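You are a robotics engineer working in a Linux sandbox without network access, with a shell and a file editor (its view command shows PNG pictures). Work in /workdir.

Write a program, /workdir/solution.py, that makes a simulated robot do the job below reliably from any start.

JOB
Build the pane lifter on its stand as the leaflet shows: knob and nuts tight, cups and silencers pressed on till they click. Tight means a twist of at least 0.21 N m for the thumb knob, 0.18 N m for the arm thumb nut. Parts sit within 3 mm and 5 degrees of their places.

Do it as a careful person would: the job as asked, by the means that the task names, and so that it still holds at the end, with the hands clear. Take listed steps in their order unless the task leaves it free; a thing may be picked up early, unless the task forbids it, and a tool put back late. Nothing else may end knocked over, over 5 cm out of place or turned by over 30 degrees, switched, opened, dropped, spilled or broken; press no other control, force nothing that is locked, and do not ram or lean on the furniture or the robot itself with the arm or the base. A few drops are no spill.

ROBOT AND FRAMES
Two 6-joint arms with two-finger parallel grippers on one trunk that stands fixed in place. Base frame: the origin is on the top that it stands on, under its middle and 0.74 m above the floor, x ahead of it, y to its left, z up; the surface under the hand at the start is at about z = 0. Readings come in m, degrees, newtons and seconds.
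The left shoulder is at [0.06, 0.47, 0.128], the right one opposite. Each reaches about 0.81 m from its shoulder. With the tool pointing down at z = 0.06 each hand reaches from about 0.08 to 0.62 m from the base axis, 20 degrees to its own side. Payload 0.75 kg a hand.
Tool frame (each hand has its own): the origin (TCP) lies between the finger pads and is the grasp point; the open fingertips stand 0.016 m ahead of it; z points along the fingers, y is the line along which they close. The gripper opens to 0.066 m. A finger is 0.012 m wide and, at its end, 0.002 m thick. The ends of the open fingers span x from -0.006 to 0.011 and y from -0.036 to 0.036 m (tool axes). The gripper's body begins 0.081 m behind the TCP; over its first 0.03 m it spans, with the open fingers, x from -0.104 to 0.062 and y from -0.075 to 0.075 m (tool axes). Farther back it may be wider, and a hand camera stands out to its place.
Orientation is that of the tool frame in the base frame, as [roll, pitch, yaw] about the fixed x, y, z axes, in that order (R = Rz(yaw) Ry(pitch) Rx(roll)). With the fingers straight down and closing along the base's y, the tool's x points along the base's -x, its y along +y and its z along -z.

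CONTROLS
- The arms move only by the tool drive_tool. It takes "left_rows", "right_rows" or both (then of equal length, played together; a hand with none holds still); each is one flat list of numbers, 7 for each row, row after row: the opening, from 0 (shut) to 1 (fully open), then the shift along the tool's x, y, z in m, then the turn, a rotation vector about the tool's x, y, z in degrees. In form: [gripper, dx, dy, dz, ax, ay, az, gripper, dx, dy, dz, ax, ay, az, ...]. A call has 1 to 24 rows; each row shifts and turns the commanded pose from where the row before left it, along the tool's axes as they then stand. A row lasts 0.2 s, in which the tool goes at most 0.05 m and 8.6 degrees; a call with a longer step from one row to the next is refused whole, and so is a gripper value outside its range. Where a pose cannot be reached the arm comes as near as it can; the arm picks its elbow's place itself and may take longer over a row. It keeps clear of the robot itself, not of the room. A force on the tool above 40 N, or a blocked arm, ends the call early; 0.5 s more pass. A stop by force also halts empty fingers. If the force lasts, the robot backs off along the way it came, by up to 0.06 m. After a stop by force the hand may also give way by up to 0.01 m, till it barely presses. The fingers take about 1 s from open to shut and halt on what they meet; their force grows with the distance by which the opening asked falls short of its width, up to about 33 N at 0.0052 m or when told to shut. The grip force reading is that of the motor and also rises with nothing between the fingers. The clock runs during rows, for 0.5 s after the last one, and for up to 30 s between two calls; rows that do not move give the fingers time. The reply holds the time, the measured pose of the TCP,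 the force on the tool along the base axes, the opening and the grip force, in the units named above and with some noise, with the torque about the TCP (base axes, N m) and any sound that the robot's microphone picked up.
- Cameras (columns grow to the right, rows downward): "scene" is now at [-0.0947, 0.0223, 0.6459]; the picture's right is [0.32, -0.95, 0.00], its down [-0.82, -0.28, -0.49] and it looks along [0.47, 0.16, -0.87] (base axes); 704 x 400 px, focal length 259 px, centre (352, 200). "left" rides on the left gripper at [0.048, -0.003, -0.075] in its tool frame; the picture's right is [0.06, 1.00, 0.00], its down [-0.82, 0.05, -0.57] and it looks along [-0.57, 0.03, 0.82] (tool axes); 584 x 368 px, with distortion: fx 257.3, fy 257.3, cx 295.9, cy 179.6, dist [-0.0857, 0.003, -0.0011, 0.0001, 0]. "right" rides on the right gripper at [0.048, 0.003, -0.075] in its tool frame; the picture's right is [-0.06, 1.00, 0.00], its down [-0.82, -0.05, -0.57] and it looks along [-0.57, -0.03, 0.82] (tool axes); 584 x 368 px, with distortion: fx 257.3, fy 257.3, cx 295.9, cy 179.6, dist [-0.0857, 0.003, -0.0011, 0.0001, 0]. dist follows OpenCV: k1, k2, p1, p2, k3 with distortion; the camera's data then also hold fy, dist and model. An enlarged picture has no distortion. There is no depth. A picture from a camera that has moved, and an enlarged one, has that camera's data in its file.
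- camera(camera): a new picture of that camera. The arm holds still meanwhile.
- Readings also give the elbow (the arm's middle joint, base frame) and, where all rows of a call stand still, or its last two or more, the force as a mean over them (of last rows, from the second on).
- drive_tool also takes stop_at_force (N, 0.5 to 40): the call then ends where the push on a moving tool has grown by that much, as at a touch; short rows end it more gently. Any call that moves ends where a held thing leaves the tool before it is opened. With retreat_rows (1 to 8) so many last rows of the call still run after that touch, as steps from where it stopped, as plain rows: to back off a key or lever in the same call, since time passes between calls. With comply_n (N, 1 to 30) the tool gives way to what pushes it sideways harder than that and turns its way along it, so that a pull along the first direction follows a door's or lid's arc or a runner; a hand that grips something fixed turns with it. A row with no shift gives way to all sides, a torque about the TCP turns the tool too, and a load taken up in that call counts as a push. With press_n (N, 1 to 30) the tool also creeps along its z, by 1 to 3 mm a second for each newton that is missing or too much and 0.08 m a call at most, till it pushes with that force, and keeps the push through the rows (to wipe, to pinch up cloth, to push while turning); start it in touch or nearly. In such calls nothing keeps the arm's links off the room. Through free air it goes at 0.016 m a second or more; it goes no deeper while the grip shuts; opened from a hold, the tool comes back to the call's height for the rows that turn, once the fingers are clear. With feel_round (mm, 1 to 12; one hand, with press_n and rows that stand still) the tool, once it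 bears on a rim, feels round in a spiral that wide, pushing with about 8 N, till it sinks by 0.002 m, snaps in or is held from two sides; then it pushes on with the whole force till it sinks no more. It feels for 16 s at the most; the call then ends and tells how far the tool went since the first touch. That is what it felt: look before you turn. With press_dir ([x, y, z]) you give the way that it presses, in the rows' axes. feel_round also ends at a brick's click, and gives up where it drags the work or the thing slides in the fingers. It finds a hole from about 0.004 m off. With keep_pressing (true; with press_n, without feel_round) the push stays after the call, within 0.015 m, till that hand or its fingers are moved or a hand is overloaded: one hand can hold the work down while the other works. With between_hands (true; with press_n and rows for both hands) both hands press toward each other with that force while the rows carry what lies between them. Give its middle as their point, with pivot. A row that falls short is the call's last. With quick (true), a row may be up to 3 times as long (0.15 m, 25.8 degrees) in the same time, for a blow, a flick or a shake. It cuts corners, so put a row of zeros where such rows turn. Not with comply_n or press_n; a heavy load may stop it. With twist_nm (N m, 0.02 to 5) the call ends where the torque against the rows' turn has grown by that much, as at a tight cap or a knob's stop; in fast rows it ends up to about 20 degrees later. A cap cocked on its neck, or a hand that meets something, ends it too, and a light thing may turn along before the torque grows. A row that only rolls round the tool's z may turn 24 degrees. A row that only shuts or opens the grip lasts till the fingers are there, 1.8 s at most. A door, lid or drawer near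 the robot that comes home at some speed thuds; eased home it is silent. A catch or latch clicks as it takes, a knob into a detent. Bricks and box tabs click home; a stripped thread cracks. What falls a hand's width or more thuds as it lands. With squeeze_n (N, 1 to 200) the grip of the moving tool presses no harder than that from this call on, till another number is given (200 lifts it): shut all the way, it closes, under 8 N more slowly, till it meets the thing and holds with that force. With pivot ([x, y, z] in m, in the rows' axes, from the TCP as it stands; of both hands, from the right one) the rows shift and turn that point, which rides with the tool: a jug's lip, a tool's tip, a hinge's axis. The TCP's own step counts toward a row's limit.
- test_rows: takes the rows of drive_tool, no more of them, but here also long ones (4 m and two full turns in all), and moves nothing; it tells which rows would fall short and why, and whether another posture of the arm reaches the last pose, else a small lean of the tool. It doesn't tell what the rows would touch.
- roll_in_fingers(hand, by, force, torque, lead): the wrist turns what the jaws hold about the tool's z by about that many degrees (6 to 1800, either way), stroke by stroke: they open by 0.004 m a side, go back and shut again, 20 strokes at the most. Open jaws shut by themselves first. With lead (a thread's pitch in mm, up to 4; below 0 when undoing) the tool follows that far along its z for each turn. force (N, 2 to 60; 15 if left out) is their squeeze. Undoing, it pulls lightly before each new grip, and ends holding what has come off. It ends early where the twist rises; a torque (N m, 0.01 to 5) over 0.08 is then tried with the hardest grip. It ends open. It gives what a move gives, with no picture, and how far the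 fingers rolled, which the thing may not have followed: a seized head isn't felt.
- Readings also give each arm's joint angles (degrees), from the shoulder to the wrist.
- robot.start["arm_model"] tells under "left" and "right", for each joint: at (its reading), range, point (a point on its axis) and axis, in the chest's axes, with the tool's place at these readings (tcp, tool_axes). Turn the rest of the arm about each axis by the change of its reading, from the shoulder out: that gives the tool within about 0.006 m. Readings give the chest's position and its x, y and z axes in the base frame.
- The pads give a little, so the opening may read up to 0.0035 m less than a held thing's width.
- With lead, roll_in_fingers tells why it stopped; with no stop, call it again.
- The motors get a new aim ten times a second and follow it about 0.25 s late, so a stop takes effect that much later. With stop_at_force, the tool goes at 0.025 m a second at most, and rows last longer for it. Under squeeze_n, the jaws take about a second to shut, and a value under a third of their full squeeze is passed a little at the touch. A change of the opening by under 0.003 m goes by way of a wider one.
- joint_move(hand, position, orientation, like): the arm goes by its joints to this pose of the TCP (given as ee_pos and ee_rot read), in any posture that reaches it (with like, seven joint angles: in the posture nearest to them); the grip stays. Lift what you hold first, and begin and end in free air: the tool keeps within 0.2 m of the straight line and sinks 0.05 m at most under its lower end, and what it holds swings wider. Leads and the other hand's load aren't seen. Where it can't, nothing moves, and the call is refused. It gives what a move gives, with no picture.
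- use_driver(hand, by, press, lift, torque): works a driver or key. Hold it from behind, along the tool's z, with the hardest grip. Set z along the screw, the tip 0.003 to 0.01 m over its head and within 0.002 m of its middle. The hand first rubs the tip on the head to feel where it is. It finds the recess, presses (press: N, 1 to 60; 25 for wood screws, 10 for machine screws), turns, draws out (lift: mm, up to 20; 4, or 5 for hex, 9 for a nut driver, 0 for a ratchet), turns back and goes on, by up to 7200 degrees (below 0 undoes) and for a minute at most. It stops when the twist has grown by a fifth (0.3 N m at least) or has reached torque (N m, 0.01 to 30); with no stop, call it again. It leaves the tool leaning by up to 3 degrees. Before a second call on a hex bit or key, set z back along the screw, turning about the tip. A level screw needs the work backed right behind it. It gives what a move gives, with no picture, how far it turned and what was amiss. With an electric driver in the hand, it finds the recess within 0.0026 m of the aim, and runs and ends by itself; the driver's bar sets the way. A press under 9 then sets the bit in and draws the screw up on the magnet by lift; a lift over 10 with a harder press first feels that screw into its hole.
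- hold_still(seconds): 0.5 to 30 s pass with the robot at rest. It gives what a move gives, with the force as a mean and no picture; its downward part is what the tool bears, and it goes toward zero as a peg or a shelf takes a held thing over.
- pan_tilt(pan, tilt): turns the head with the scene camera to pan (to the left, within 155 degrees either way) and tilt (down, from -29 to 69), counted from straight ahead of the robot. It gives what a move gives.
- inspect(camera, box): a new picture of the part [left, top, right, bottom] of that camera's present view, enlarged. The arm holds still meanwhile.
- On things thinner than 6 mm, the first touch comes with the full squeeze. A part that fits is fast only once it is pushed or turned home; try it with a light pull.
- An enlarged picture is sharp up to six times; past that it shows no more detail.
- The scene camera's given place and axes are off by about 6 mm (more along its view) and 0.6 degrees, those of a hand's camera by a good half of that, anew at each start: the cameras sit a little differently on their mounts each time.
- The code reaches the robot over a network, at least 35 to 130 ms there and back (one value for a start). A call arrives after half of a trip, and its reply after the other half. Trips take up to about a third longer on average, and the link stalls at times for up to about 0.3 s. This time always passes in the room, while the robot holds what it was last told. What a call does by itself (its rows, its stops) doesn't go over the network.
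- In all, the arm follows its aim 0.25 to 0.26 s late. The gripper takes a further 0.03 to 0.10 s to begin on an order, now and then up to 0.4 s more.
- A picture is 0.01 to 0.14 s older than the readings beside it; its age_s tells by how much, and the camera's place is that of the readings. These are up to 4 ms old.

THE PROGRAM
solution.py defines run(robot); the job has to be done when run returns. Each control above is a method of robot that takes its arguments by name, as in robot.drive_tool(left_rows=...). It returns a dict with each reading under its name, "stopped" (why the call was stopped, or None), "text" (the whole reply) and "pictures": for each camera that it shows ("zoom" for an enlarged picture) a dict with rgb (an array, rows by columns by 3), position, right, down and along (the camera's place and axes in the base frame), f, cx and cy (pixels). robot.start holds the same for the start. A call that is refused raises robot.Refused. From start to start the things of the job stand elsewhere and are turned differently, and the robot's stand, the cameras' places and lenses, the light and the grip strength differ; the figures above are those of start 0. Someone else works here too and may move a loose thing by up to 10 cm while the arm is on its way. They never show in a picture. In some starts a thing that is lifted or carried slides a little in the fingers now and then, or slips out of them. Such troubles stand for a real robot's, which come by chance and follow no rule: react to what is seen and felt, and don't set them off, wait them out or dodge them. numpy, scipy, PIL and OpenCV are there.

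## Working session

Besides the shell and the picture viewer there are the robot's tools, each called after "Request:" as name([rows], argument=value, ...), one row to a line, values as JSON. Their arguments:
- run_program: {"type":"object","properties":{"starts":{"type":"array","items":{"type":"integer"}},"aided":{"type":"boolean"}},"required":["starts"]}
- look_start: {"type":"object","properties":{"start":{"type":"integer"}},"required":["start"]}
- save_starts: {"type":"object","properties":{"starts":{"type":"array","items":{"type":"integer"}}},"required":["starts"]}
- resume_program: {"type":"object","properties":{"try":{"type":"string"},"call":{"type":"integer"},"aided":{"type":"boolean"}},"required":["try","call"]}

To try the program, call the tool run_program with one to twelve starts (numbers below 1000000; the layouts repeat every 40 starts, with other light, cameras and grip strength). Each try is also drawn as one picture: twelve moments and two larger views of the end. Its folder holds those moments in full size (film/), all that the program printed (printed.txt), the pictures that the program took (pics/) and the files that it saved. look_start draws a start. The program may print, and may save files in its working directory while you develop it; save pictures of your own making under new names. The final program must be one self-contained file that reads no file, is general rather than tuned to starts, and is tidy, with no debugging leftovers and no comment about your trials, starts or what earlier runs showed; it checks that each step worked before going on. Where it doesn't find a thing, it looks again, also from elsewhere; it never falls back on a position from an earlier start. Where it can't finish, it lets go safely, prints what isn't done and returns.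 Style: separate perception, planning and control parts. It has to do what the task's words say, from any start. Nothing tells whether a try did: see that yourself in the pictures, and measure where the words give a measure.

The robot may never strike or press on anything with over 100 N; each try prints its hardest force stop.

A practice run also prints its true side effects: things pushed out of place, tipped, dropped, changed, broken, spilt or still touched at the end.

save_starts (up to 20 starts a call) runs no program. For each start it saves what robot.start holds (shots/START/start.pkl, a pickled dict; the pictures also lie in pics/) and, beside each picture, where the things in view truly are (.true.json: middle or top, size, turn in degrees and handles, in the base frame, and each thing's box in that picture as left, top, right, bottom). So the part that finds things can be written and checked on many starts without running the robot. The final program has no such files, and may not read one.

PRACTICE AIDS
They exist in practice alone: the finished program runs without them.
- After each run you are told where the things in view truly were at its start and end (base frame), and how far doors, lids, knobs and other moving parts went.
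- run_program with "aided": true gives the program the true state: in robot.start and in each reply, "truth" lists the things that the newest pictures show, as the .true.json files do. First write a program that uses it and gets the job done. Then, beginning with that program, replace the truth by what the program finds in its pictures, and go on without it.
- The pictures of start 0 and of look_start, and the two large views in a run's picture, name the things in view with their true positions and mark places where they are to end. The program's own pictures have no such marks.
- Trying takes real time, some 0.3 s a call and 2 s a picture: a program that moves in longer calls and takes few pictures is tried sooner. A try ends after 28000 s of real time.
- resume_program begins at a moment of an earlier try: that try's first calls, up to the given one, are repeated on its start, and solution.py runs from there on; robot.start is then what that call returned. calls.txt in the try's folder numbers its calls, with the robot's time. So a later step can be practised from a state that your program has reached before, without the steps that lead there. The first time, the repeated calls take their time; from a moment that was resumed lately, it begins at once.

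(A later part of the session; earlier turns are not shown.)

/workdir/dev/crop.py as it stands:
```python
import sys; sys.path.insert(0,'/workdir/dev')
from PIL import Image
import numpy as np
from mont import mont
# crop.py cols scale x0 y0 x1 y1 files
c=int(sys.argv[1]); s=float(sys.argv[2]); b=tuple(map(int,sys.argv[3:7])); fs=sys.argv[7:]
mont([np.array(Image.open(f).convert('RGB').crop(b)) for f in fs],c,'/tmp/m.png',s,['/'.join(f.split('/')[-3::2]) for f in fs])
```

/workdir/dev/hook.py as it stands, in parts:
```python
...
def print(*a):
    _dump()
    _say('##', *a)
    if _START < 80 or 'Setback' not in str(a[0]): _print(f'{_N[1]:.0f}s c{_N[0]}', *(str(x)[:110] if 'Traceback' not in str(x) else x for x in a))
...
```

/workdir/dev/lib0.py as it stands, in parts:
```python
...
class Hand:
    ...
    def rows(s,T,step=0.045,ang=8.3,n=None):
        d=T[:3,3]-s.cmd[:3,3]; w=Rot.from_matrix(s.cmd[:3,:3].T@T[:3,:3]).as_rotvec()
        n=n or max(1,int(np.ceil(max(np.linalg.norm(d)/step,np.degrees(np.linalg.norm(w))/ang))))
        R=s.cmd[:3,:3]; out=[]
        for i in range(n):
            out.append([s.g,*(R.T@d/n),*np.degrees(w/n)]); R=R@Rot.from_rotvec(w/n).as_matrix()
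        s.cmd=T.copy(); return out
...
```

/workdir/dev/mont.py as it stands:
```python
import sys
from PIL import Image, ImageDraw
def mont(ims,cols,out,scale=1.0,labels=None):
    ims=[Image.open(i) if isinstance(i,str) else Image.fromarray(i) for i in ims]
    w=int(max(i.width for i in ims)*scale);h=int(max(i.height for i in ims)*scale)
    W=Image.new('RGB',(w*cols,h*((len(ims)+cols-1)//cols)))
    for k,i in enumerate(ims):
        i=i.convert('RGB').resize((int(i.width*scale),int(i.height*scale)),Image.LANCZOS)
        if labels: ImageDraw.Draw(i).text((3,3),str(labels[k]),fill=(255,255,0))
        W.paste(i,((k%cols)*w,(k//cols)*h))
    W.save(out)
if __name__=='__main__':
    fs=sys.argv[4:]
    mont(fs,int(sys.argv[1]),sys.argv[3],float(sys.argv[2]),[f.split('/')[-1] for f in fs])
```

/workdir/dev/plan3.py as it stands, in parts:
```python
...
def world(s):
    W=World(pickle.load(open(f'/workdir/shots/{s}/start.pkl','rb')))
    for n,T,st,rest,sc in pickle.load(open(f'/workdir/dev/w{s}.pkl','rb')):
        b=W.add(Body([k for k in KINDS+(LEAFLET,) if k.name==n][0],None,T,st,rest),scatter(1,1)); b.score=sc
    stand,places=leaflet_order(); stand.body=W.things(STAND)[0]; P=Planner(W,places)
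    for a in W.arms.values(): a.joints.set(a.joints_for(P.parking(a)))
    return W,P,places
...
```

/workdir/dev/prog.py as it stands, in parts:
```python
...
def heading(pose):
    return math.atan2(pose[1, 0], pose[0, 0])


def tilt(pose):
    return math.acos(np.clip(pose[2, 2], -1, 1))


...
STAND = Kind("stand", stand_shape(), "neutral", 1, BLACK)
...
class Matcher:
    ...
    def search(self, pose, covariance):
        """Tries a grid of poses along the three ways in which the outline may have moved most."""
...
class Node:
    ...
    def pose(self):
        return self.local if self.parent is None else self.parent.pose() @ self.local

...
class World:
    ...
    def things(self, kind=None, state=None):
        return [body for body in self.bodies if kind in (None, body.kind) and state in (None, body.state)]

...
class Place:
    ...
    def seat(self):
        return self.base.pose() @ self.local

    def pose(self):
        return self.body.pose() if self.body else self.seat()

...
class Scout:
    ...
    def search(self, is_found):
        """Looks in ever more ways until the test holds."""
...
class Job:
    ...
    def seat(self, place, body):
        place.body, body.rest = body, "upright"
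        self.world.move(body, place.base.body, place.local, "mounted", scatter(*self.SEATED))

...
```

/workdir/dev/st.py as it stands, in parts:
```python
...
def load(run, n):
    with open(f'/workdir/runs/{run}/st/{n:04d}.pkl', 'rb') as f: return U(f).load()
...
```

View /tmp/m.png

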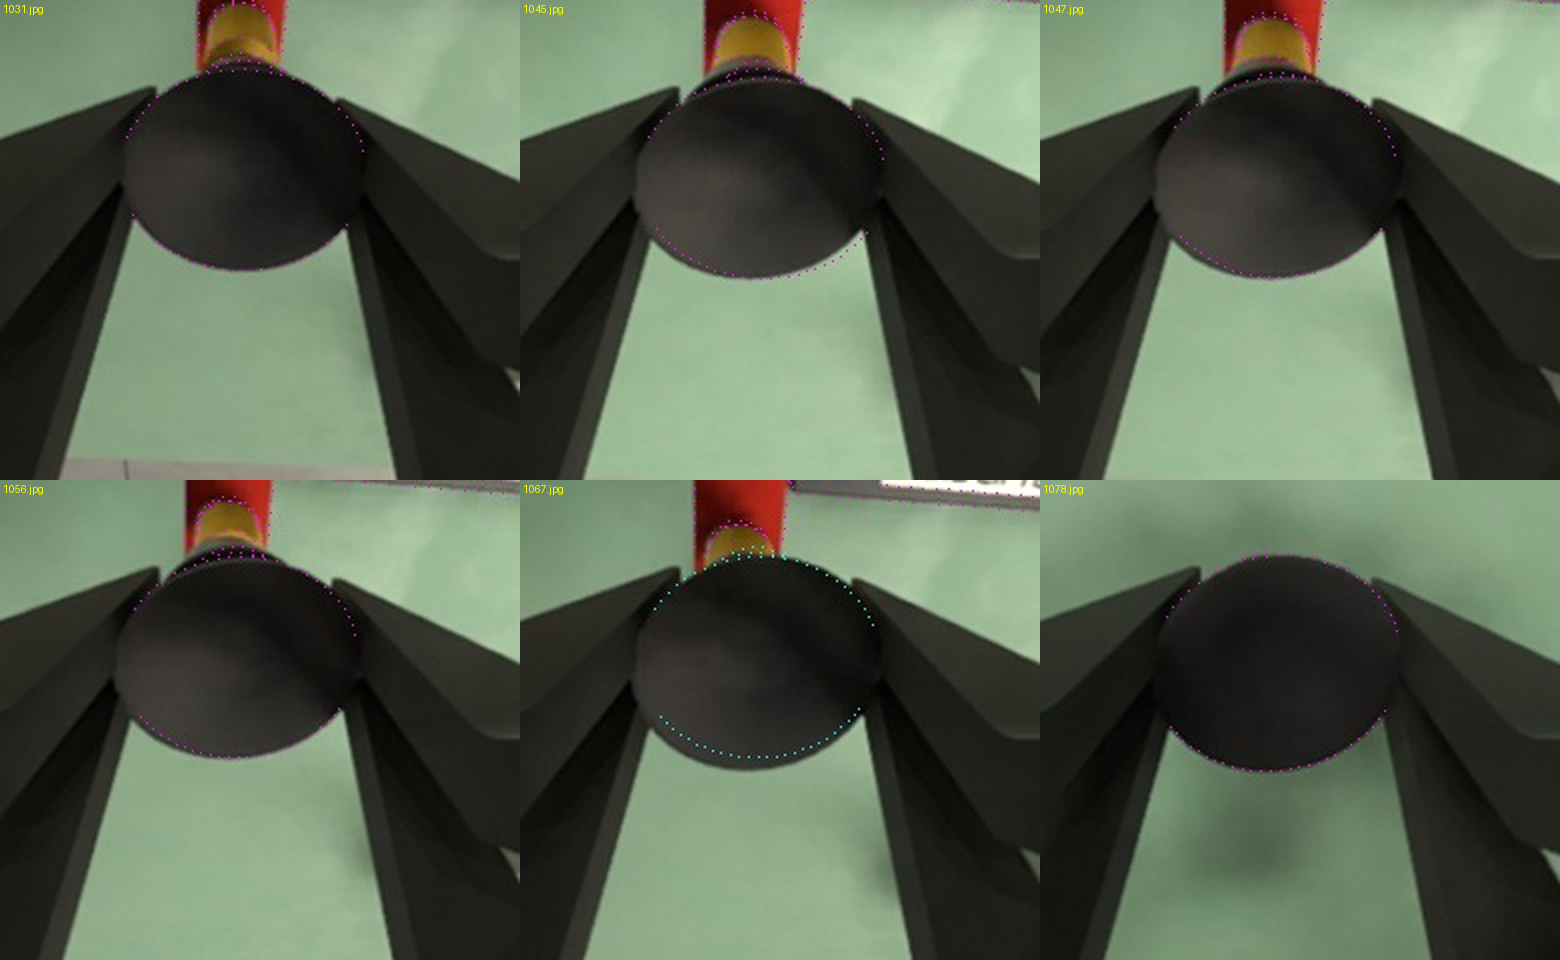

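```bash
cd /workdir; cat > dev/q3.py <<'EOF'
import glob, re, sys, collections
pat = sys.argv[1:] or ['03[678]']
st = collections.defaultdict(lambda: collections.Counter())
for p in pat:
  for f in sorted(glob.glob(f'/workdir/runs/{p}_start*/log.txt')):
    s = int(f.split('start')[1].split('/')[0])
    if 80 <= s < 120: continue
    cur = None; rows = []
    for l in open(f):
        w = l.split()
        if ' MOUNT ' in l:
            cur = dict(kind=re.search(r'(beam|ejector|knob|arm|nut|silencer|sleeve|cup) (left|right) \[', l).group(1), rub=0, c=w[1], end=None, arm=re.search(r'(left|right) \[', l).group(1), name=' '.join(w[3:6])); rows.append(cur)
        elif cur and cur['end'] is None:
            if ' rub ' in l: cur['rub'] += 1
            if ' DONE ' in l: cur['end'] = 'ok'
            if '## Setback' in l: cur['end'] = l.split('Setback:')[-1].strip()[-28:]
    for r in rows:
        key = 'clean' if r['end'] == 'ok' and r['rub'] == 0 else 'rubbed' if r['end'] == 'ok' else 'setback'
        st[r['kind']][key] += 1
        if key == 'setback': print(f.split('/')[3], r['c'], r['name'], r['arm'], r['rub'], r['end'])
for k, c in st.items(): print(k, dict(c))
EOF
python3 dev/q3.py
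```

```text
036_start2 c707 right silencer left left 2 ight silencer does not click
036_start2 c737 right silencer left left 2 ight silencer does not click
036_start4 c768 near right sleeve right 0 e does not seem to sit right
036_start7 c297 right cross arm right 16 ght cross arm keeps catching
036_start7 c699 right silencer right right 0 t be made out in the fingers
037_start0 c642 right silencer right right 0 r does not seem to sit right
037_start12 c920 near right cup right 1 cup has not gone on straight
037_start12 c944 near right cup right 4 ear right cup does not click
037_start13 c929 near right cup right 2 cup has not gone on straight
037_start14 c552 right silencer right right 1 r does not seem to sit right
037_start17 c171 ejector left [310.9 left 0 pose is now the measured one
037_start17 c187 ejector left [310.8 left 16 the ejector keeps catching
037_start17 c307 ejector left [310.8 left 16 the ejector keeps catching
037_start17 c446 ejector left [310.4 left 16 the ejector keeps catching
037_start17 c546 ejector left [310.4 left 0 t be made out in the fingers
037_start17 c693 left cross arm left 0 pose is now the measured one
037_start41 c77 main beam left left 0 t be made out in the fingers
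037_start41 c83 main beam left left 0 t be made out in the fingers
037_start47 c481 left silencer left left 2 left silencer does not click
037_start50 c820 near left cup right 16 near left cup keeps catching
037_start50 c937 near left cup right 4 cup has not gone on straight
038_start17 c143 main beam left left 0 eam has not gone on straight
038_start17 c1025 near left cup left 2 cup has not gone on straight
038_start17 c1051 near left cup left 0 cup has not gone on straight
038_start19 c260 left cross arm left 0 pose is now the measured one
038_start19 c928 near left cup right 16 near left cup keeps catching
038_start19 c1037 near left cup right 16 cup has not gone on straight
beam {'clean': 13, 'rubbed': 7, 'setback': 3}
ejector {'clean': 18, 'rubbed': 2, 'setback': 5}
knob {'rubbed': 6, 'clean': 14}
arm {'rubbed': 11, 'clean': 25, 'setback': 3}
nut {'rubbed': 23, 'clean': 9}
silencer {'clean': 25, 'setback': 6, 'rubbed': 7}
sleeve {'clean': 57, 'setback': 1, 'rubbed': 5}
cup {'clean': 40, 'rubbed': 20, 'setback': 9}
```

```bash
cd /workdir; dev/lg 038_start19 912 985 170 | grep -v "^c[0-9]*  add\|forget" | head -42
```

```text
c913 HEARD snap
c913  lower 12.5 -> -2.0: 0.5/-0.7 0.8/-1.0 0.9/-0.5 0.7/-0.6 0.3/2.0 0.2/3.5 1.0/2.5 aside 1.0 h 1.0 ang 0.1 v [0.9 0.3] F [6.8, -6.2, 12.9]
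c913  entered suction cup aside 1.0 h 1.0 ang 0.1 v [0.9 0.3] st 0.896
c913  pressed aside 1.0 h 1.0 ang 0.1
c917  look l F1.00 cup^1.00 arm^1.00 sta0.88 
c917 DONE far left cup aside 0.4 h 0.8 ang 0.2
c917 PICK suction cup upright right [ 310.5 -321.2   21.2] lean 30  cpu 129
c920  look r F1.00 hol0.91 cup0.99 cup0.58 
c924  look r F1.00 cup1.00 
c925  reach 0.6/0.4
c928 MOUNT near left cup right [298.4 132.1 102.2]
c932  look r cup*0.93 bea^0.84 arm^0.70 sta0.98 cup^0.93 nut^0.82 sle^0.87 held [ 3.5  0.1 -5.7] -30.2 rx-0.1 w34.0
c934  reach 0.7/0.4
c935  look r cup*0.93 bea^0.83 arm^0.59 sta0.98 nut^0.88 sle^0.87 cup^0.89 held [ 3.5  0.1 -5.7] -30.0 rx-0.1 w34.0
c938  reach 0.9/0.1 0.4/0.3 0.4/-0.3
c942  lower 12.5 -> -2.0: 0.4/1.1 0.5/2.0 2.1/3.6 2.1/3.6 aside 2.5 h 10.1 ang 0.9 v [2.2 0. ] F [5.8, 15.4, 12.2]
c943  rub 1.8 d [-1.2 -0.3 -0.9] F [0.1, 3.6, 10.0]
c944  rub 3.0 d [0.  0.1 0.8] F [0.5, 0.1, 8.2]
c946  reach 0.6/-0.3
c947  look r cup*0.85 bea^0.82 arm^0.62 sta0.98 nut^0.86 sle^0.78 cup^0.95 held [ 3.7  0.1 -6.5] -30.0 rx-0.1 w34.1
c951  reach 0.8/2.0 0.4/-0.7 0.6/1.6 0.3/-1.3
c955  lower 12.5 -> -2.0: 0.9/0.0 0.9/2.0 0.9/4.0 1.1/3.8 aside 1.4 h 10.3 ang 0.8 v [ 1.1 -0.6] F [-3.6, -9.4, 4.5]
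c956  rub 1.8 d [0.6 0.1 0.5] F [3.5, 11.2, 11.8]
c957  rub 3.0 d [-0.   0.1  0.4] F [-0.6, 1.1, 7.2]
c959  reach 0.3/-0.4
c960  look r cup*0.84 bea^0.75 arm^0.66 sta0.97 nut^0.82 sle^0.81 cup^0.95 held [ 3.8  0.2 -7.3] -30.0 rx-0.0 w33.8
c964  reach 0.5/0.8 0.3/-2.0 0.6/1.0 2.0/2.6
c968  lower 12.5 -> -2.0: 0.8/0.1 0.7/2.2 1.0/4.0 1.6/3.9 aside 2.6 h 10.3 ang 0.7 v [1.9 1.3] F [4.4, 11.0, 12.4]
c969  rub 1.8 d [-0.9 -0.3 -0.3] F [-0.6, -0.5, 8.9]
c970  rub 3.0 d [-0.4 -0.  -0.1] F [-3.1, -8.1, 6.9]
c972  reach 0.1/0.1
c973  look r cup*0.84 bea^0.80 arm^0.62 sta0.95 nut^0.88 sle^0.88 cup^0.95 held [ 3.9  0.2 -7.5] -29.8 rx0.1 w33.8
c977  reach 0.2/1.5 0.5/0.5 0.3/-1.4 0.5/2.9
c981  lower 12.5 -> -2.0: 0.3/0.3 0.8/2.1 2.5/3.5 2.1/3.5 aside 2.8 h 9.9 ang 0.8 v [ 2.4 -0.2] F [0.0, -1.2, 7.4]
c982  rub 1.8 d [-1.1  0.6 -0.4] F [4.2, 9.7, 12.5]
c983  rub 3.0 d [-0.9  0.2 -0. ] F [-3.3, -10.2, 6.0]
c985  reach 0.5/0.7
```

```bash
cd /workdir; dev/lg 037_start50 808 850 170 | grep -v "^c[0-9]*  add\|forget" | head -24; dev/lg 037_start12 908 945 170| head -22;  dev/lg 037_start13 917 950 170| head -22
```

```text
c809  look r F1.00 cup0.97 
c813  look r F1.00 cup0.85 
c817  reach 1.1/-0.3 1.0/-0.2 0.9/0.2 0.5/-0.2
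c820 MOUNT near left cup right [299.7 123.2 101.9]
c824  look r cup*0.91 bea^0.91 arm^0.72 sta1.00 cup^0.86 nut^0.78 sle^0.81 held [ 3.1  0.1 -4.7] -29.6 rx-0.1 w34.7
c826  reach 0.3/-0.6
c827  look r cup*0.95 bea^0.79 arm^0.72 sta0.93 nut^0.83 sle^0.81 held [ 3.1  0.1 -4.7] -29.4 rx-0.2 w34.7
c830  reach 0.7/0.5 0.4/-1.4 0.3/-0.3
c834  lower 12.5 -> -2.0: 0.5/-0.3 0.6/1.6 1.5/3.6 1.7/3.6 aside 1.9 h 10.1 ang 0.6 v [1.5 0.8] F [3.0, 6.7, 10.2]
c835  rub 1.8 d [-0.7 -0.1 -0.2] F [-0.4, -3.1, 6.2]
c836  rub 3.0 d [-1.4 -0.6 -0.3] F [4.1, 5.3, 12.2]
c838  reach 0.4/1.0
c839  look r cup*0.91 bea^0.76 arm^0.71 sta0.93 nut^0.86 sle^0.79 cup^0.95 held [ 3.2  0.2 -5.2] -29.2 rx-0.3 w34.2
c840  reach 0.4/0.5
c844  lower 12.5 -> -2.0: 0.3/0.1 0.3/1.4 0.8/3.3 1.6/3.3 aside 1.9 h 9.8 ang 0.6 v [1.6 0.2] F [-1.5, -3.3, 6.2]
c845  rub 1.8 d [-0.6 -0.3  0. ] F [-0.4, -2.9, 7.3]
c846  rub 3.0 d [-0.1 -0.2  1.1] F [3.7, 9.8, 12.1]
c849  lower 8.5 -> -2.0: 0.2/2.1 1.3/4.0 1.7/3.9 aside 4.0 h 8.4 ang 0.8 v [ 3.4 -0.7] F [4.6, 13.2, 11.1]
c910  look r F0.99 arm^0.86 bea^0.63 cup^1.00 hol0.56 nut^0.78 sta0.91 
c910 DONE far right cup aside 0.5 h 0.8 ang 0.1
c910 PICK suction cup upright right [ 206.8 -304.5   21.2] lean 0  cpu 108
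c912  look r F1.00 cup1.00 hol0.89 
c916  look r F1.00 cup1.00 hol0.90 
c917  reach 0.1/0.2
c920 MOUNT near right cup right [297.2 -65.  102.3]
c923  look r cup*0.89 arm^0.85 sta0.97 sle^0.82 arm^0.79 held [ 3.5  0.  -4.7] -0.1 rx-0.2 w34.5
c925  reach 0.3/0.5
c926  look r cup*0.91 arm^0.87 sta0.95 sle^0.64 held [ 3.4  0.  -4.7] -0.1 rx-0.2 w34.5
c929  reach 1.5/1.4 0.5/-0.1 0.3/0.3
c934  lower 12.5 -> -2.0: 0.4/1.0 0.2/2.6 0.4/2.4 0.5/4.4 1.2/3.7 aside 1.3 h 10.2 ang 0.4 v [ 0.2 -1.4] F [3.3, 6.5, 15.1]
c935  rub 1.8 d [-2.7 -1.5  3.1] F [1.3, 3.3, 7.1]
c939  lower 7.1 -> -2.0: 0.3/1.7 1.3/1.5 1.1/2.3 1.5/1.3 aside 3.9 h -0.6 ang 0.4 v [-1.1 -3.8] F [3.8, 4.4, 7.4]
c939  entered suction cup aside 3.9 h -0.6 ang 0.4 v [-1.1 -3.8] st 0.837
c940  look r cup*0.56 arm^0.83 sta0.92 sle^0.74 held [ 2.4  0.  -3.2] 0.3 rx-0.4 w33.2
c941 ## Setback: the near right cup has not gone on straight
c944  look r cup*0.61 arm^0.92 sta0.96 sle^0.74 arm^0.80 held [ 2.2 -0.  -2.7] -0.3 rx-0.5 w33.2
c944 MOUNT near right cup right [297.1 -65.5 101.3]
c919  look r F1.00 arm^0.71 bea^0.66 cup^1.00 hol0.55 sta0.95 nut^0.65 
c919 DONE far right cup aside 0.5 h -0.1 ang 0.2
c919 PICK suction cup upright right [ 147.5 -222.3   21.2] lean 0  cpu 103
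c921  look r F0.99 cup1.00 hol0.85 
c925  look r F0.96 cup0.95 
c926  reach 0.7/-0.2
c929 MOUNT near right cup right [300.1 -64.6 102.4]
c932  look r cup*0.79 arm^0.79 sta0.90 sle^0.71 bea^0.89 held [ 3.2 -0.  -4.9] -0.5 rx0.4 w33.9
c934  reach 0.2/-0.3
c935  look r cup*0.79 arm^0.54 sta0.79 sle^0.90 held [ 3.1 -0.  -4.9] -0.5 rx0.6 w33.9
c936  reach 0.3/0.0
c940  lower 12.5 -> -2.0: 0.3/-0.2 0.5/1.6 0.3/3.4 0.1/3.4 aside 0.0 h 9.9 ang 0.3 v [ 0. -0.] F [0.7, 1.4, 13.0]
c941  rub 1.8 d [ 0.5 -0.5  0.5] F [-4.1, -6.3, 8.2]
c942  rub 3.0 d [-3.  -1.   7.5] F [-0.8, 1.1, 1.8]
c944  lower 1.9 -> -2.0: 0.3/1.2 0.2/2.3 aside 3.1 h 0.3 ang 0.4 v [-2.7 -1.5] F [1.6, 4.2, 9.3]
c944  entered suction cup aside 3.1 h 0.3 ang 0.4 v [-2.7 -1.5] st 0.834
c945  look r cup*0.71 arm^0.58 sta0.78 sle^0.88 held [ 2.1 -0.1 -2.5] -1.1 rx0.6 w34.0
c946 ## Setback: the near right cup has not gone on straight
c949  look r cup*0.63 arm^0.89 sta0.92 sle^0.68 bea^0.87 held [ 2.2 -0.1 -2.6] -0.6 rx0.6 w34.0
c949 MOUNT near right cup right [299.8 -65.2 101.9]
```

```bash
cd /workdir; cat > dev/q4.py <<'EOF'
import glob, re, sys, collections
kind = sys.argv[1]
pat = sys.argv[2:] or ['03[5678]']
rows = []
for p in pat:
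  for f in sorted(glob.glob(f'/workdir/runs/{p}_start*/log.txt')):
    s = int(f.split('start')[1].split('/')[0])
    if 80 <= s < 120: continue
    cur = None
    for l in open(f):
        w = l.split()
        if ' MOUNT ' in l:
            cur = None
            m = re.search(r'MOUNT (.*) (left|right) \[', l)
            if m.group(1).endswith(kind):
                cur = dict(run=f.split('/')[3].replace('start', ''), rub=0, c=w[1], end=None, arm=m.group(2), name=m.group(1)[:-len(kind) - 1], first=None, v='', held=None); rows.append(cur)
        elif cur and cur['end'] is None:
            if ' look ' in l and ' held ' in l and cur['first'] is None: cur['held'] = l.split('held')[1].strip(); cur['q'] = re.findall(r'\*(\d\.\d\d)', l)
            if ' reach ' in l and cur['first'] is None: cur['reach'] = w[-1]
            if ' lower ' in l and cur['first'] is None: cur['first'] = ' '.join(l.split(':')[1].split()[:2])
            if ' rub ' in l: cur['rub'] += 1
            if ' entered ' in l: cur['v'] = l.split(' v ')[1].strip()
            if ' DONE ' in l: cur['end'] = 'ok'
            if '## Setback' in l: cur['end'] = l.split('Setback:')[-1].strip()[-9:]
for r in sorted(rows, key=lambda r: (r['name'], r['arm'], r['rub'])):
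    print(r['run'], r['name'], r['arm'][0], 'rub', r['rub'], r['end'], r['v'], '|', (r['held'] or '').split(']')[-1], r.get('reach'), r['first'])
EOF
python3 dev/q4.py cup '03[678]'
```

```text
036_2 far left l rub 0 ok [-0.3  0.5] st 0.791 |  -0.8 rx0.0 w34.2 0.2/-0.5 0.6/0.3 0.5/0.2
036_6 far left l rub 0 ok [-0.   0.2] st 0.914 |  -30.0 rx-0.5 w34.8 0.3/0.4 0.1/-0.1 0.6/-0.3
037_0 far left l rub 0 ok [0.2 0.5] st 0.785 |  0.2 rx-0.3 w34.0 0.2/-0.7 0.6/-1.9 0.8/-1.0
037_12 far left l rub 0 ok [0.7 0.4] st 0.885 |  -0.4 rx0.1 w34.2 0.4/0.1 0.4/-0.8 0.2/0.1
037_13 far left l rub 0 ok [0.6 0.1] st 0.889 |  -0.0 rx-0.9 w34.7 0.2/0.7 0.3/-0.2 0.5/-0.6
037_14 far left l rub 0 ok [0.1 0.8] st 0.785 |  -0.0 rx-0.6 w34.1 0.2/-0.1 0.4/-1.0 0.8/-0.8
037_41 far left l rub 0 ok [-0.   0.9] st 0.785 |  0.1 rx0.9 w34.0 0.5/0.5 0.1/-0.8 0.7/-0.6
037_43 far left l rub 0 ok [-0.6  1.1] st 0.904 |  -1.4 rx0.3 w33.6 0.3/-0.2 0.4/-1.4 1.0/-0.3
037_47 far left l rub 0 ok [ 0.1 -0.4] st 0.935 |  -29.9 rx0.0 w34.7 0.2/-0.1 0.4/-0.2 0.4/1.0
037_50 far left l rub 0 ok [0.5 0.1] st 0.886 |  -0.1 rx-0.4 w33.7 0.3/0.5 0.4/-0.0 0.3/1.5
037_8 far left l rub 0 ok [0.6 0.3] st 0.783 |  -0.2 rx0.6 w34.5 0.3/-0.3 0.3/0.3 0.4/0.3
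038_17 far left l rub 0 ok [0.3 0.2] st 0.781 |  -0.0 rx-1.1 w34.2 0.8/-0.0 0.4/0.2 0.2/-0.0
038_19 far left l rub 0 ok [0.9 0.3] st 0.896 |  0.1 rx0.4 w34.4 0.2/-0.3 0.5/-0.7 0.8/-1.0
036_5 far left l rub 1 ok [0.8 0.4] st 0.712 |  -12.7 rx0.1 w34.3 0.3/0.2 0.0/0.0 0.0/1.9
036_4 far left r rub 0 ok [ 2.  -0.8] st 0.913 |  -32.8 rx0.1 w34.8 0.2/-0.6 0.3/1.2 0.2/1.9
036_4 far right r rub 0 ok [0.6 0.3] st 0.793 |  0.6 rx0.3 w34.4 0.1/-0.4 0.3/1.3 0.3/0.9
037_12 far right r rub 0 ok [0.7 0.6] st 0.923 |  -14.8 rx0.2 w34.4 0.8/0.1 0.2/-0.0 0.2/1.9
037_14 far right r rub 0 ok [0.7 1. ] st 0.940 |  -29.5 rx-0.2 w34.3 0.4/0.8 0.7/2.8 0.7/-0.8
037_41 far right r rub 0 ok [0.2 0.3] st 0.869 |  -0.9 rx0.5 w34.6 0.2/-0.3 0.9/1.3 0.3/1.2
037_43 far right r rub 0 ok [ 0.7 -1.1] st 0.914 |  -29.4 rx-0.1 w34.2 0.2/-0.0 0.3/-1.7 0.4/0.1
037_47 far right r rub 0 ok [-0.7 -0.6] st 0.908 |  -14.6 rx0.4 w34.3 0.2/-0.1 0.7/-0.9 0.7/-0.2
037_50 far right r rub 0 ok [ 0.3 -0.5] st 0.956 |  -0.3 rx1.0 w34.5 0.1/0.1 0.5/-1.5 0.4/-0.7
037_8 far right r rub 0 ok [ 0.2 -1.3] st 0.929 |  -14.5 rx0.2 w34.3 0.6/0.0 0.2/0.5 0.6/0.6
038_17 far right r rub 0 ok [-1.1  0.2] st 0.937 |  -14.0 rx0.9 w34.6 0.3/1.2 0.6/0.2 0.3/-0.4
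036_2 far right r rub 1 ok [ 1.3 -0.9] st 0.926 |  -28.2 rx0.1 w34.8 0.2/0.6 0.5/0.1 0.5/1.0
036_5 far right r rub 1 ok [0.2 1.3] st 0.910 |  -15.0 rx0.3 w34.0 0.8/0.6 0.5/0.2 0.3/0.4
036_6 far right r rub 1 ok [1.1 0. ] st 0.937 |  -27.9 rx-0.4 w34.5 0.4/0.9 0.1/0.4 0.3/2.3
037_0 far right r rub 1 ok [1.3 0.2] st 0.909 |  -29.1 rx-0.2 w34.4 0.3/0.3 0.4/1.8 1.0/2.1
038_19 far right r rub 1 ok [0.7 0.7] st 0.920 |  -13.8 rx0.3 w33.9 0.2/-0.7 0.5/0.4 0.6/1.5
037_13 far right r rub 2 ok [3.  0.2] st 0.927 |  -14.1 rx0.3 w34.9 0.3/-0.2 0.3/0.3 0.4/1.8
036_2 near left l rub 0 ok [1.9 0.9] st 0.642 |  -0.2 rx0.1 w34.2 0.4/-0.0 0.1/-0.2 0.2/1.8
037_0 near left l rub 0 ok [0.2 0.7] st 0.642 |  -0.2 rx-0.0 w34.1 0.1/-0.3 0.5/-0.3 0.5/0.5
037_13 near left l rub 0 ok [0.3 1.3] st 0.763 |  0.4 rx0.3 w34.5 0.4/-0.1 0.9/-0.3 0.1/0.7
037_14 near left l rub 0 ok [-0.8 -0.6] st 0.646 |  0.1 rx-0.1 w34.3 0.3/0.4 0.9/-0.2 0.1/0.7
037_41 near left l rub 0 ok [2.  0.5] st 0.692 |  -0.0 rx-0.2 w34.1 0.2/0.1 0.3/0.0 1.1/0.9
037_43 near left l rub 0 ok [0.3 1.2] st 0.741 |  -0.7 rx-0.3 w34.2 0.5/-0.5 0.3/0.0 0.4/0.4
037_8 near left l rub 0 ok [ 1.1 -0.2] st 0.582 |  -29.3 rx-0.0 w35.2 0.1/0.3 0.5/-0.4 1.0/0.1
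038_17 near left l rub 0  straight [3.9 1.5] st 0.657 |  -2.7 rx2.4 w33.2 0.5/0.9 0.4/0.2 0.2/0.5
036_5 near left l rub 1 ok [-0.3  1.3] st 0.553 |  -0.7 rx0.7 w33.9 0.5/-0.2 0.5/0.8 0.1/0.8
036_6 near left l rub 2 ok [-0.6  1. ] st 0.648 |  -0.8 rx-0.8 w34.5 0.1/0.4 0.4/-0.1 0.3/1.4
038_17 near left l rub 2  straight [-0.9  1.3] st 0.666 |  0.3 rx0.1 w34.3 0.1/-0.1 0.1/0.7 0.2/1.7
038_17 near left l rub 2 ok [ 1.1 -1.4] st 0.662 |  -1.5 rx-0.2 w34.3 0.3/-0.2 0.7/0.8 0.2/1.0
037_12 near left r rub 0 ok [ 1.7 -0.4] st 0.940 |  -29.6 rx-0.0 w34.6 0.6/0.1 0.2/-0.4 0.3/1.5
037_47 near left r rub 0 ok [-0.2 -1.5] st 0.948 |  -29.1 rx0.1 w34.4 0.1/0.6 1.1/0.4 0.2/0.0
036_4 near left r rub 3 ok [-0.8  1.8] st 0.914 |  -13.8 rx0.4 w34.5 0.2/0.1 0.1/-0.0 0.2/1.3
037_50 near left r rub 4  straight [1.1 5.5] st 0.943 |  -30.1 rx-0.0 w32.9 0.3/-0.1 0.5/1.4 0.8/3.3
038_19 near left r rub 6 ok [ 0.9 -2.8] st 0.944 |  -29.9 rx-0.0 w34.8 0.4/1.5 0.2/0.6 0.9/2.6
037_50 near left r rub 10 ok [ 0.7 -3.4] st 0.951 |  -29.7 rx-0.2 w34.4 1.1/-0.7 0.8/-0.4 0.5/1.1
037_50 near left r rub 16  catching  |  -29.4 rx-0.2 w34.7 0.3/-0.3 0.5/-0.3 0.6/1.6
038_19 near left r rub 16  catching  |  -30.0 rx-0.1 w34.0 0.4/-0.3 0.4/1.1 0.5/2.0
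038_19 near left r rub 16  straight [-3.1  3. ] st 0.937 |  -29.1 rx0.6 w33.1 0.3/-0.3 0.7/1.0 0.7/2.9
036_2 near right r rub 0 ok [ 0.2 -1.9] st 0.921 |  -14.9 rx-0.5 w34.5 0.7/0.4 0.2/0.8 0.1/1.8
036_4 near right r rub 0 ok [ 1.4 -1.8] st 0.671 |  -14.9 rx-0.3 w34.4 0.1/-0.7 0.5/0.5 1.0/1.4
036_6 near right r rub 0 ok [ 0.9 -1.5] st 0.914 |  -15.7 rx0.7 w34.8 0.8/-0.1 0.6/0.7 0.3/1.8
037_0 near right r rub 0 ok [ 2.  -0.8] st 0.915 |  -15.2 rx-0.6 w34.3 1.1/0.4 0.8/0.0 0.5/1.5
037_14 near right r rub 0 ok [1.3 0.8] st 0.918 |  -15.2 rx-1.1 w34.5 0.3/-0.7 0.4/-0.6 1.2/-0.5
037_41 near right r rub 0 ok [ 0.6 -1. ] st 0.754 |  -14.6 rx-0.6 w33.8 0.3/-0.6 0.4/0.4 0.1/2.1
037_43 near right r rub 0 ok [-0.8 -1.2] st 0.897 |  -14.9 rx-0.0 w34.1 0.3/-0.2 0.7/0.4 0.5/-1.0
037_47 near right r rub 0 ok [-0.6 -0.2] st 0.837 |  -0.7 rx-0.0 w34.4 0.4/-0.9 0.4/-1.5 0.6/-0.9
037_12 near right r rub 1  straight [-1.1 -3.8] st 0.837 |  -0.1 rx-0.2 w34.5 0.3/0.3 0.4/1.0 0.2/2.6
037_12 near right r rub 1 ok [ 1.2 -1.1] st 0.836 |  -0.1 rx0.3 w33.5 0.3/0.5 0.4/1.9 0.4/3.7
037_50 near right r rub 1 ok [-0.3 -1.2] st 0.850 |  0.3 rx1.0 w34.7 0.8/-0.2 0.2/1.2 0.4/2.1
036_5 near right r rub 2 ok [0.1 0.9] st 0.920 |  -0.1 rx0.3 w34.4 0.4/-0.4 0.8/-0.2 0.6/1.7
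037_13 near right r rub 2  straight [-2.7 -1.5] st 0.834 |  -0.5 rx0.6 w33.9 0.3/0.0 0.3/-0.2 0.5/1.6
037_13 near right r rub 2 ok [-1.2 -1.3] st 0.836 |  -0.3 rx0.5 w34.0 0.2/-0.3 0.7/-0.1 0.6/-0.4
037_8 near right r rub 2 ok [-1.7 -1.1] st 0.837 |  -15.1 rx-0.2 w34.2 0.1/0.4 1.0/0.4 1.3/1.5
038_19 near right r rub 2 ok [-0.9 -2. ] st 0.869 |  25.6 rx-0.4 w34.5 0.8/-0.2 0.7/-0.1 0.7/1.6
037_12 near right r rub 4 not click [-2.7 -4.3] st 0.831 |  1.7 rx-1.7 w33.2 0.4/0.1 0.5/-0.5 0.5/1.3
038_17 near right r rub 4 ok [-0.   2.5] st 0.852 |  -14.5 rx-0.0 w34.3 0.3/1.1 0.4/0.7 0.5/1.7
```

```bash
cd /workdir/runs; python3 ../dev/crop.py 2 2 100 0 500 260 038_start19/ov/0932.jpg 038_start19/ov/0935.jpg 037_start50/ov/0824.jpg 037_start50/ov/0827.jpg
```

```text
(no output)
```

View /tmp/m.png

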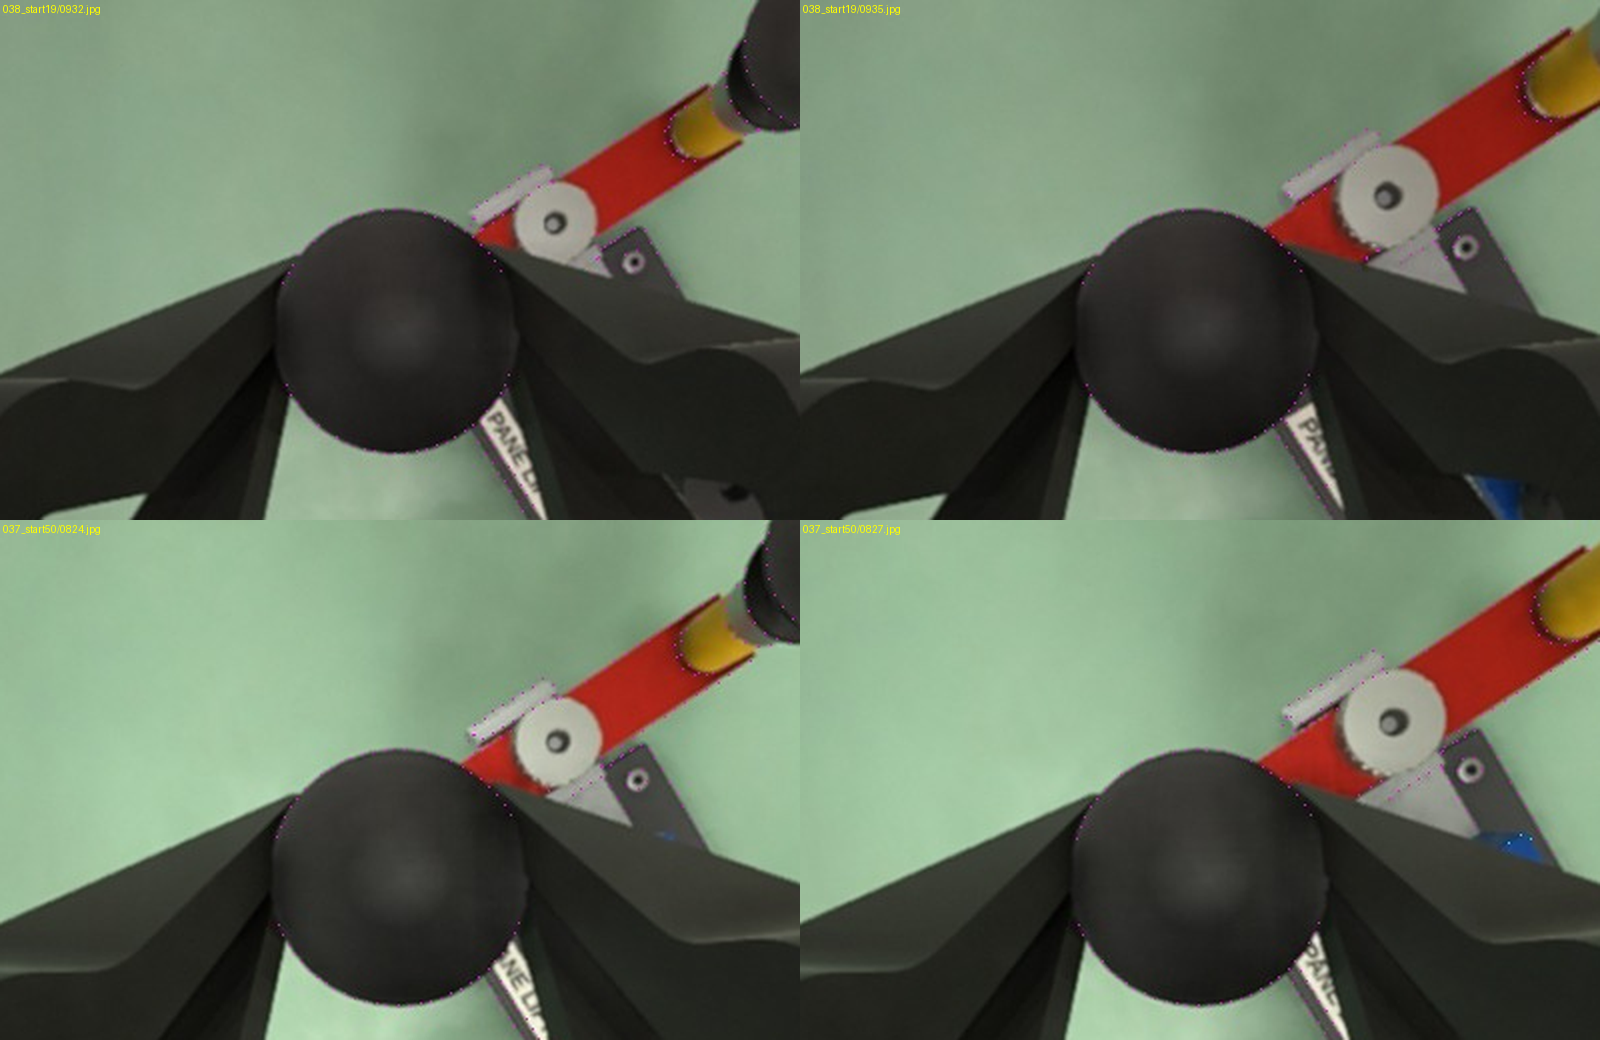

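```bash
cd /workdir/dev; cat >> st.py <<'EOF'
def calls(run):
    out = []
    with open(f'/workdir/runs/{run}/calls.pkl', 'rb') as f:
        while True:
            try: out.append(pickle.load(f))
            except EOFError: return out
EOF
cat > t.py <<'EOF'
from st import *
C = calls('038_start19')
last = {}
for n, name, k, r in C:
    if n < 560 or not r.get('truth'): continue
    if name != 'camera': continue
    row = []
    for t in r['truth']:
        if t['name'] in ('cross arm', 'main beam') or ('sleeve' in t['name'] and t['centre'][2] > 0.08 and t['centre'][2] < 0.095): row.append((t['name'][-4:], *np.round(np.array(t['centre'][:2]) * 1000).astype(int).tolist(), t['yaw'] if 'sleeve' not in t['name'] else ''))
    new = [x for x in row if x not in last]
    for x in new: last[x] = 1
    if new: print(n, new)
P = load('038_start19', 1034)
for p in [P.places[0], *P.places[3:5], *P.places[9:13]]:
    print(p.name, p.pose()[:3, 3] * 1000, 'seat', p.seat()[:3, 3] * 1000, 'yaw %.1f' % np.degrees(heading(p.pose())), 'tilt %.1f' % np.degrees(tilt(p.pose())))
print(P.world.things(STAND)[0].pose()[:3, 3] * 1000, np.degrees(heading(P.world.things(STAND)[0].pose())))
EOF
OMP_NUM_THREADS=1 python3 t.py
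```

```text
565 [('beam', 360, 30, 90.0), (' arm', 359, -67, 89.0), (' arm', 359, 127, -90.0)]
737 [('eeve', 419, 127, '')]
779 [('eeve', 300, 128, '')]
783 [('eeve', 300, 127, '')]
818 [('eeve', 419, -68, '')]
856 [('eeve', 299, -67, '')]
main beam [359.   34.9  50.4] seat [358.7  35.2  50.5] yaw 89.8 tilt 0.6
left cross arm [358.8 132.5  61.5] seat [359.1 132.7  62.4] yaw -179.6 tilt 0.3
right cross arm [357.8 -62.5  62.6] seat [358.6 -62.9  62.5] yaw 179.4 tilt 0.7
far left sleeve [417.2 132.4  78.9] seat [418.8 132.8  77.1] yaw -179.6 tilt 0.2
near left sleeve [298.9 132.1  79.1] seat [298.8 132.   77.3] yaw -179.6 tilt 0.3
far right sleeve [418.1 -63.1  77.8] seat [417.8 -62.9  78.2] yaw 179.4 tilt 0.3
near right sleeve [298.3 -62.6  79.1] seat [297.8 -61.6  78.3] yaw 179.3 tilt 0.3
[358.6  35.2   0.5] -0.17511673555894303
```

```bash
cd /workdir/dev; cat > t.py <<'EOF'
from st import *
for run, a, b in (('038_start19', 928, 1010), ('037_start50', 820, 860), ('038_start17', 1026, 1046)):
  C = calls(run)
  for n, name, k, r in C:
    if not a <= n <= b or not r.get('truth'): continue
    row = [(t['name'][-4:], *np.round(np.array(t['centre']) * 1000).astype(int).tolist(), t['tilt']) for t in r['truth'] if t['centre'][2] > 0.08 and ('cup' in t['name'] or 'sleeve' in t['name']) and t['centre'][0] < 0.33 and t['centre'][1] > 0]
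    if name == 'camera' or (run == '038_start19' and n < 948): print(n, name, row)
EOF
OMP_NUM_THREADS=1 python3 t.py
```

```text
928 drive_tool [('eeve', 300, 127, 90, 0)]
929 drive_tool [('eeve', 300, 127, 90, 0)]
930 drive_tool [('eeve', 300, 127, 90, 0)]
931 drive_tool [('eeve', 300, 127, 90, 0), (' cup', 301, 126, 160, 1)]
932 camera [('eeve', 300, 127, 90, 0), (' cup', 301, 126, 160, 1)]
933 joint_move [('eeve', 300, 127, 90, 0), (' cup', 301, 125, 138, 0)]
934 joint_move [('eeve', 300, 127, 90, 0), (' cup', 300, 125, 131, 0)]
935 camera [('eeve', 300, 127, 90, 0), (' cup', 300, 125, 131, 0)]
936 joint_move [('eeve', 300, 127, 90, 0), (' cup', 301, 126, 129, 1)]
937 joint_move [('eeve', 300, 127, 90, 0), (' cup', 301, 126, 130, 1)]
938 joint_move [('eeve', 300, 127, 90, 0), (' cup', 301, 125, 129, 0)]
939 joint_move [('eeve', 300, 127, 90, 0), (' cup', 301, 125, 128, 0)]
940 joint_move [('eeve', 300, 127, 90, 0), (' cup', 301, 126, 127, 1)]
941 joint_move [('eeve', 300, 127, 90, 0), (' cup', 301, 127, 127, 3)]
942 joint_move [('eeve', 300, 127, 90, 0), (' cup', 301, 127, 127, 3)]
943 drive_tool [('eeve', 300, 127, 90, 0), (' cup', 301, 126, 127, 0)]
944 drive_tool [('eeve', 300, 127, 90, 0), (' cup', 301, 126, 127, 1)]
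945 joint_move [('eeve', 300, 127, 90, 0), (' cup', 301, 126, 127, 1)]
946 joint_move [('eeve', 300, 127, 90, 0), (' cup', 301, 125, 131, 2)]
947 camera [('eeve', 300, 127, 90, 0), (' cup', 301, 125, 131, 2)]
960 camera [('eeve', 300, 127, 90, 0), (' cup', 301, 124, 132, 6)]
973 camera [('eeve', 300, 127, 90, 0), (' cup', 300, 125, 131, 6)]
986 camera [('eeve', 300, 127, 90, 0), (' cup', 300, 124, 133, 5)]
998 camera [('eeve', 300, 127, 90, 0), (' cup', 299, 125, 130, 6)]
1028 camera [('eeve', 250, 175, 90, 0), (' cup', 249, 173, 157, 1)]
1031 camera [('eeve', 250, 175, 90, 0), (' cup', 250, 174, 132, 1)]
1045 camera [('eeve', 250, 175, 90, 0), (' cup', 249, 174, 119, 7)]
1046 camera [('eeve', 250, 175, 90, 0), (' cup', 249, 174, 119, 7)]
```

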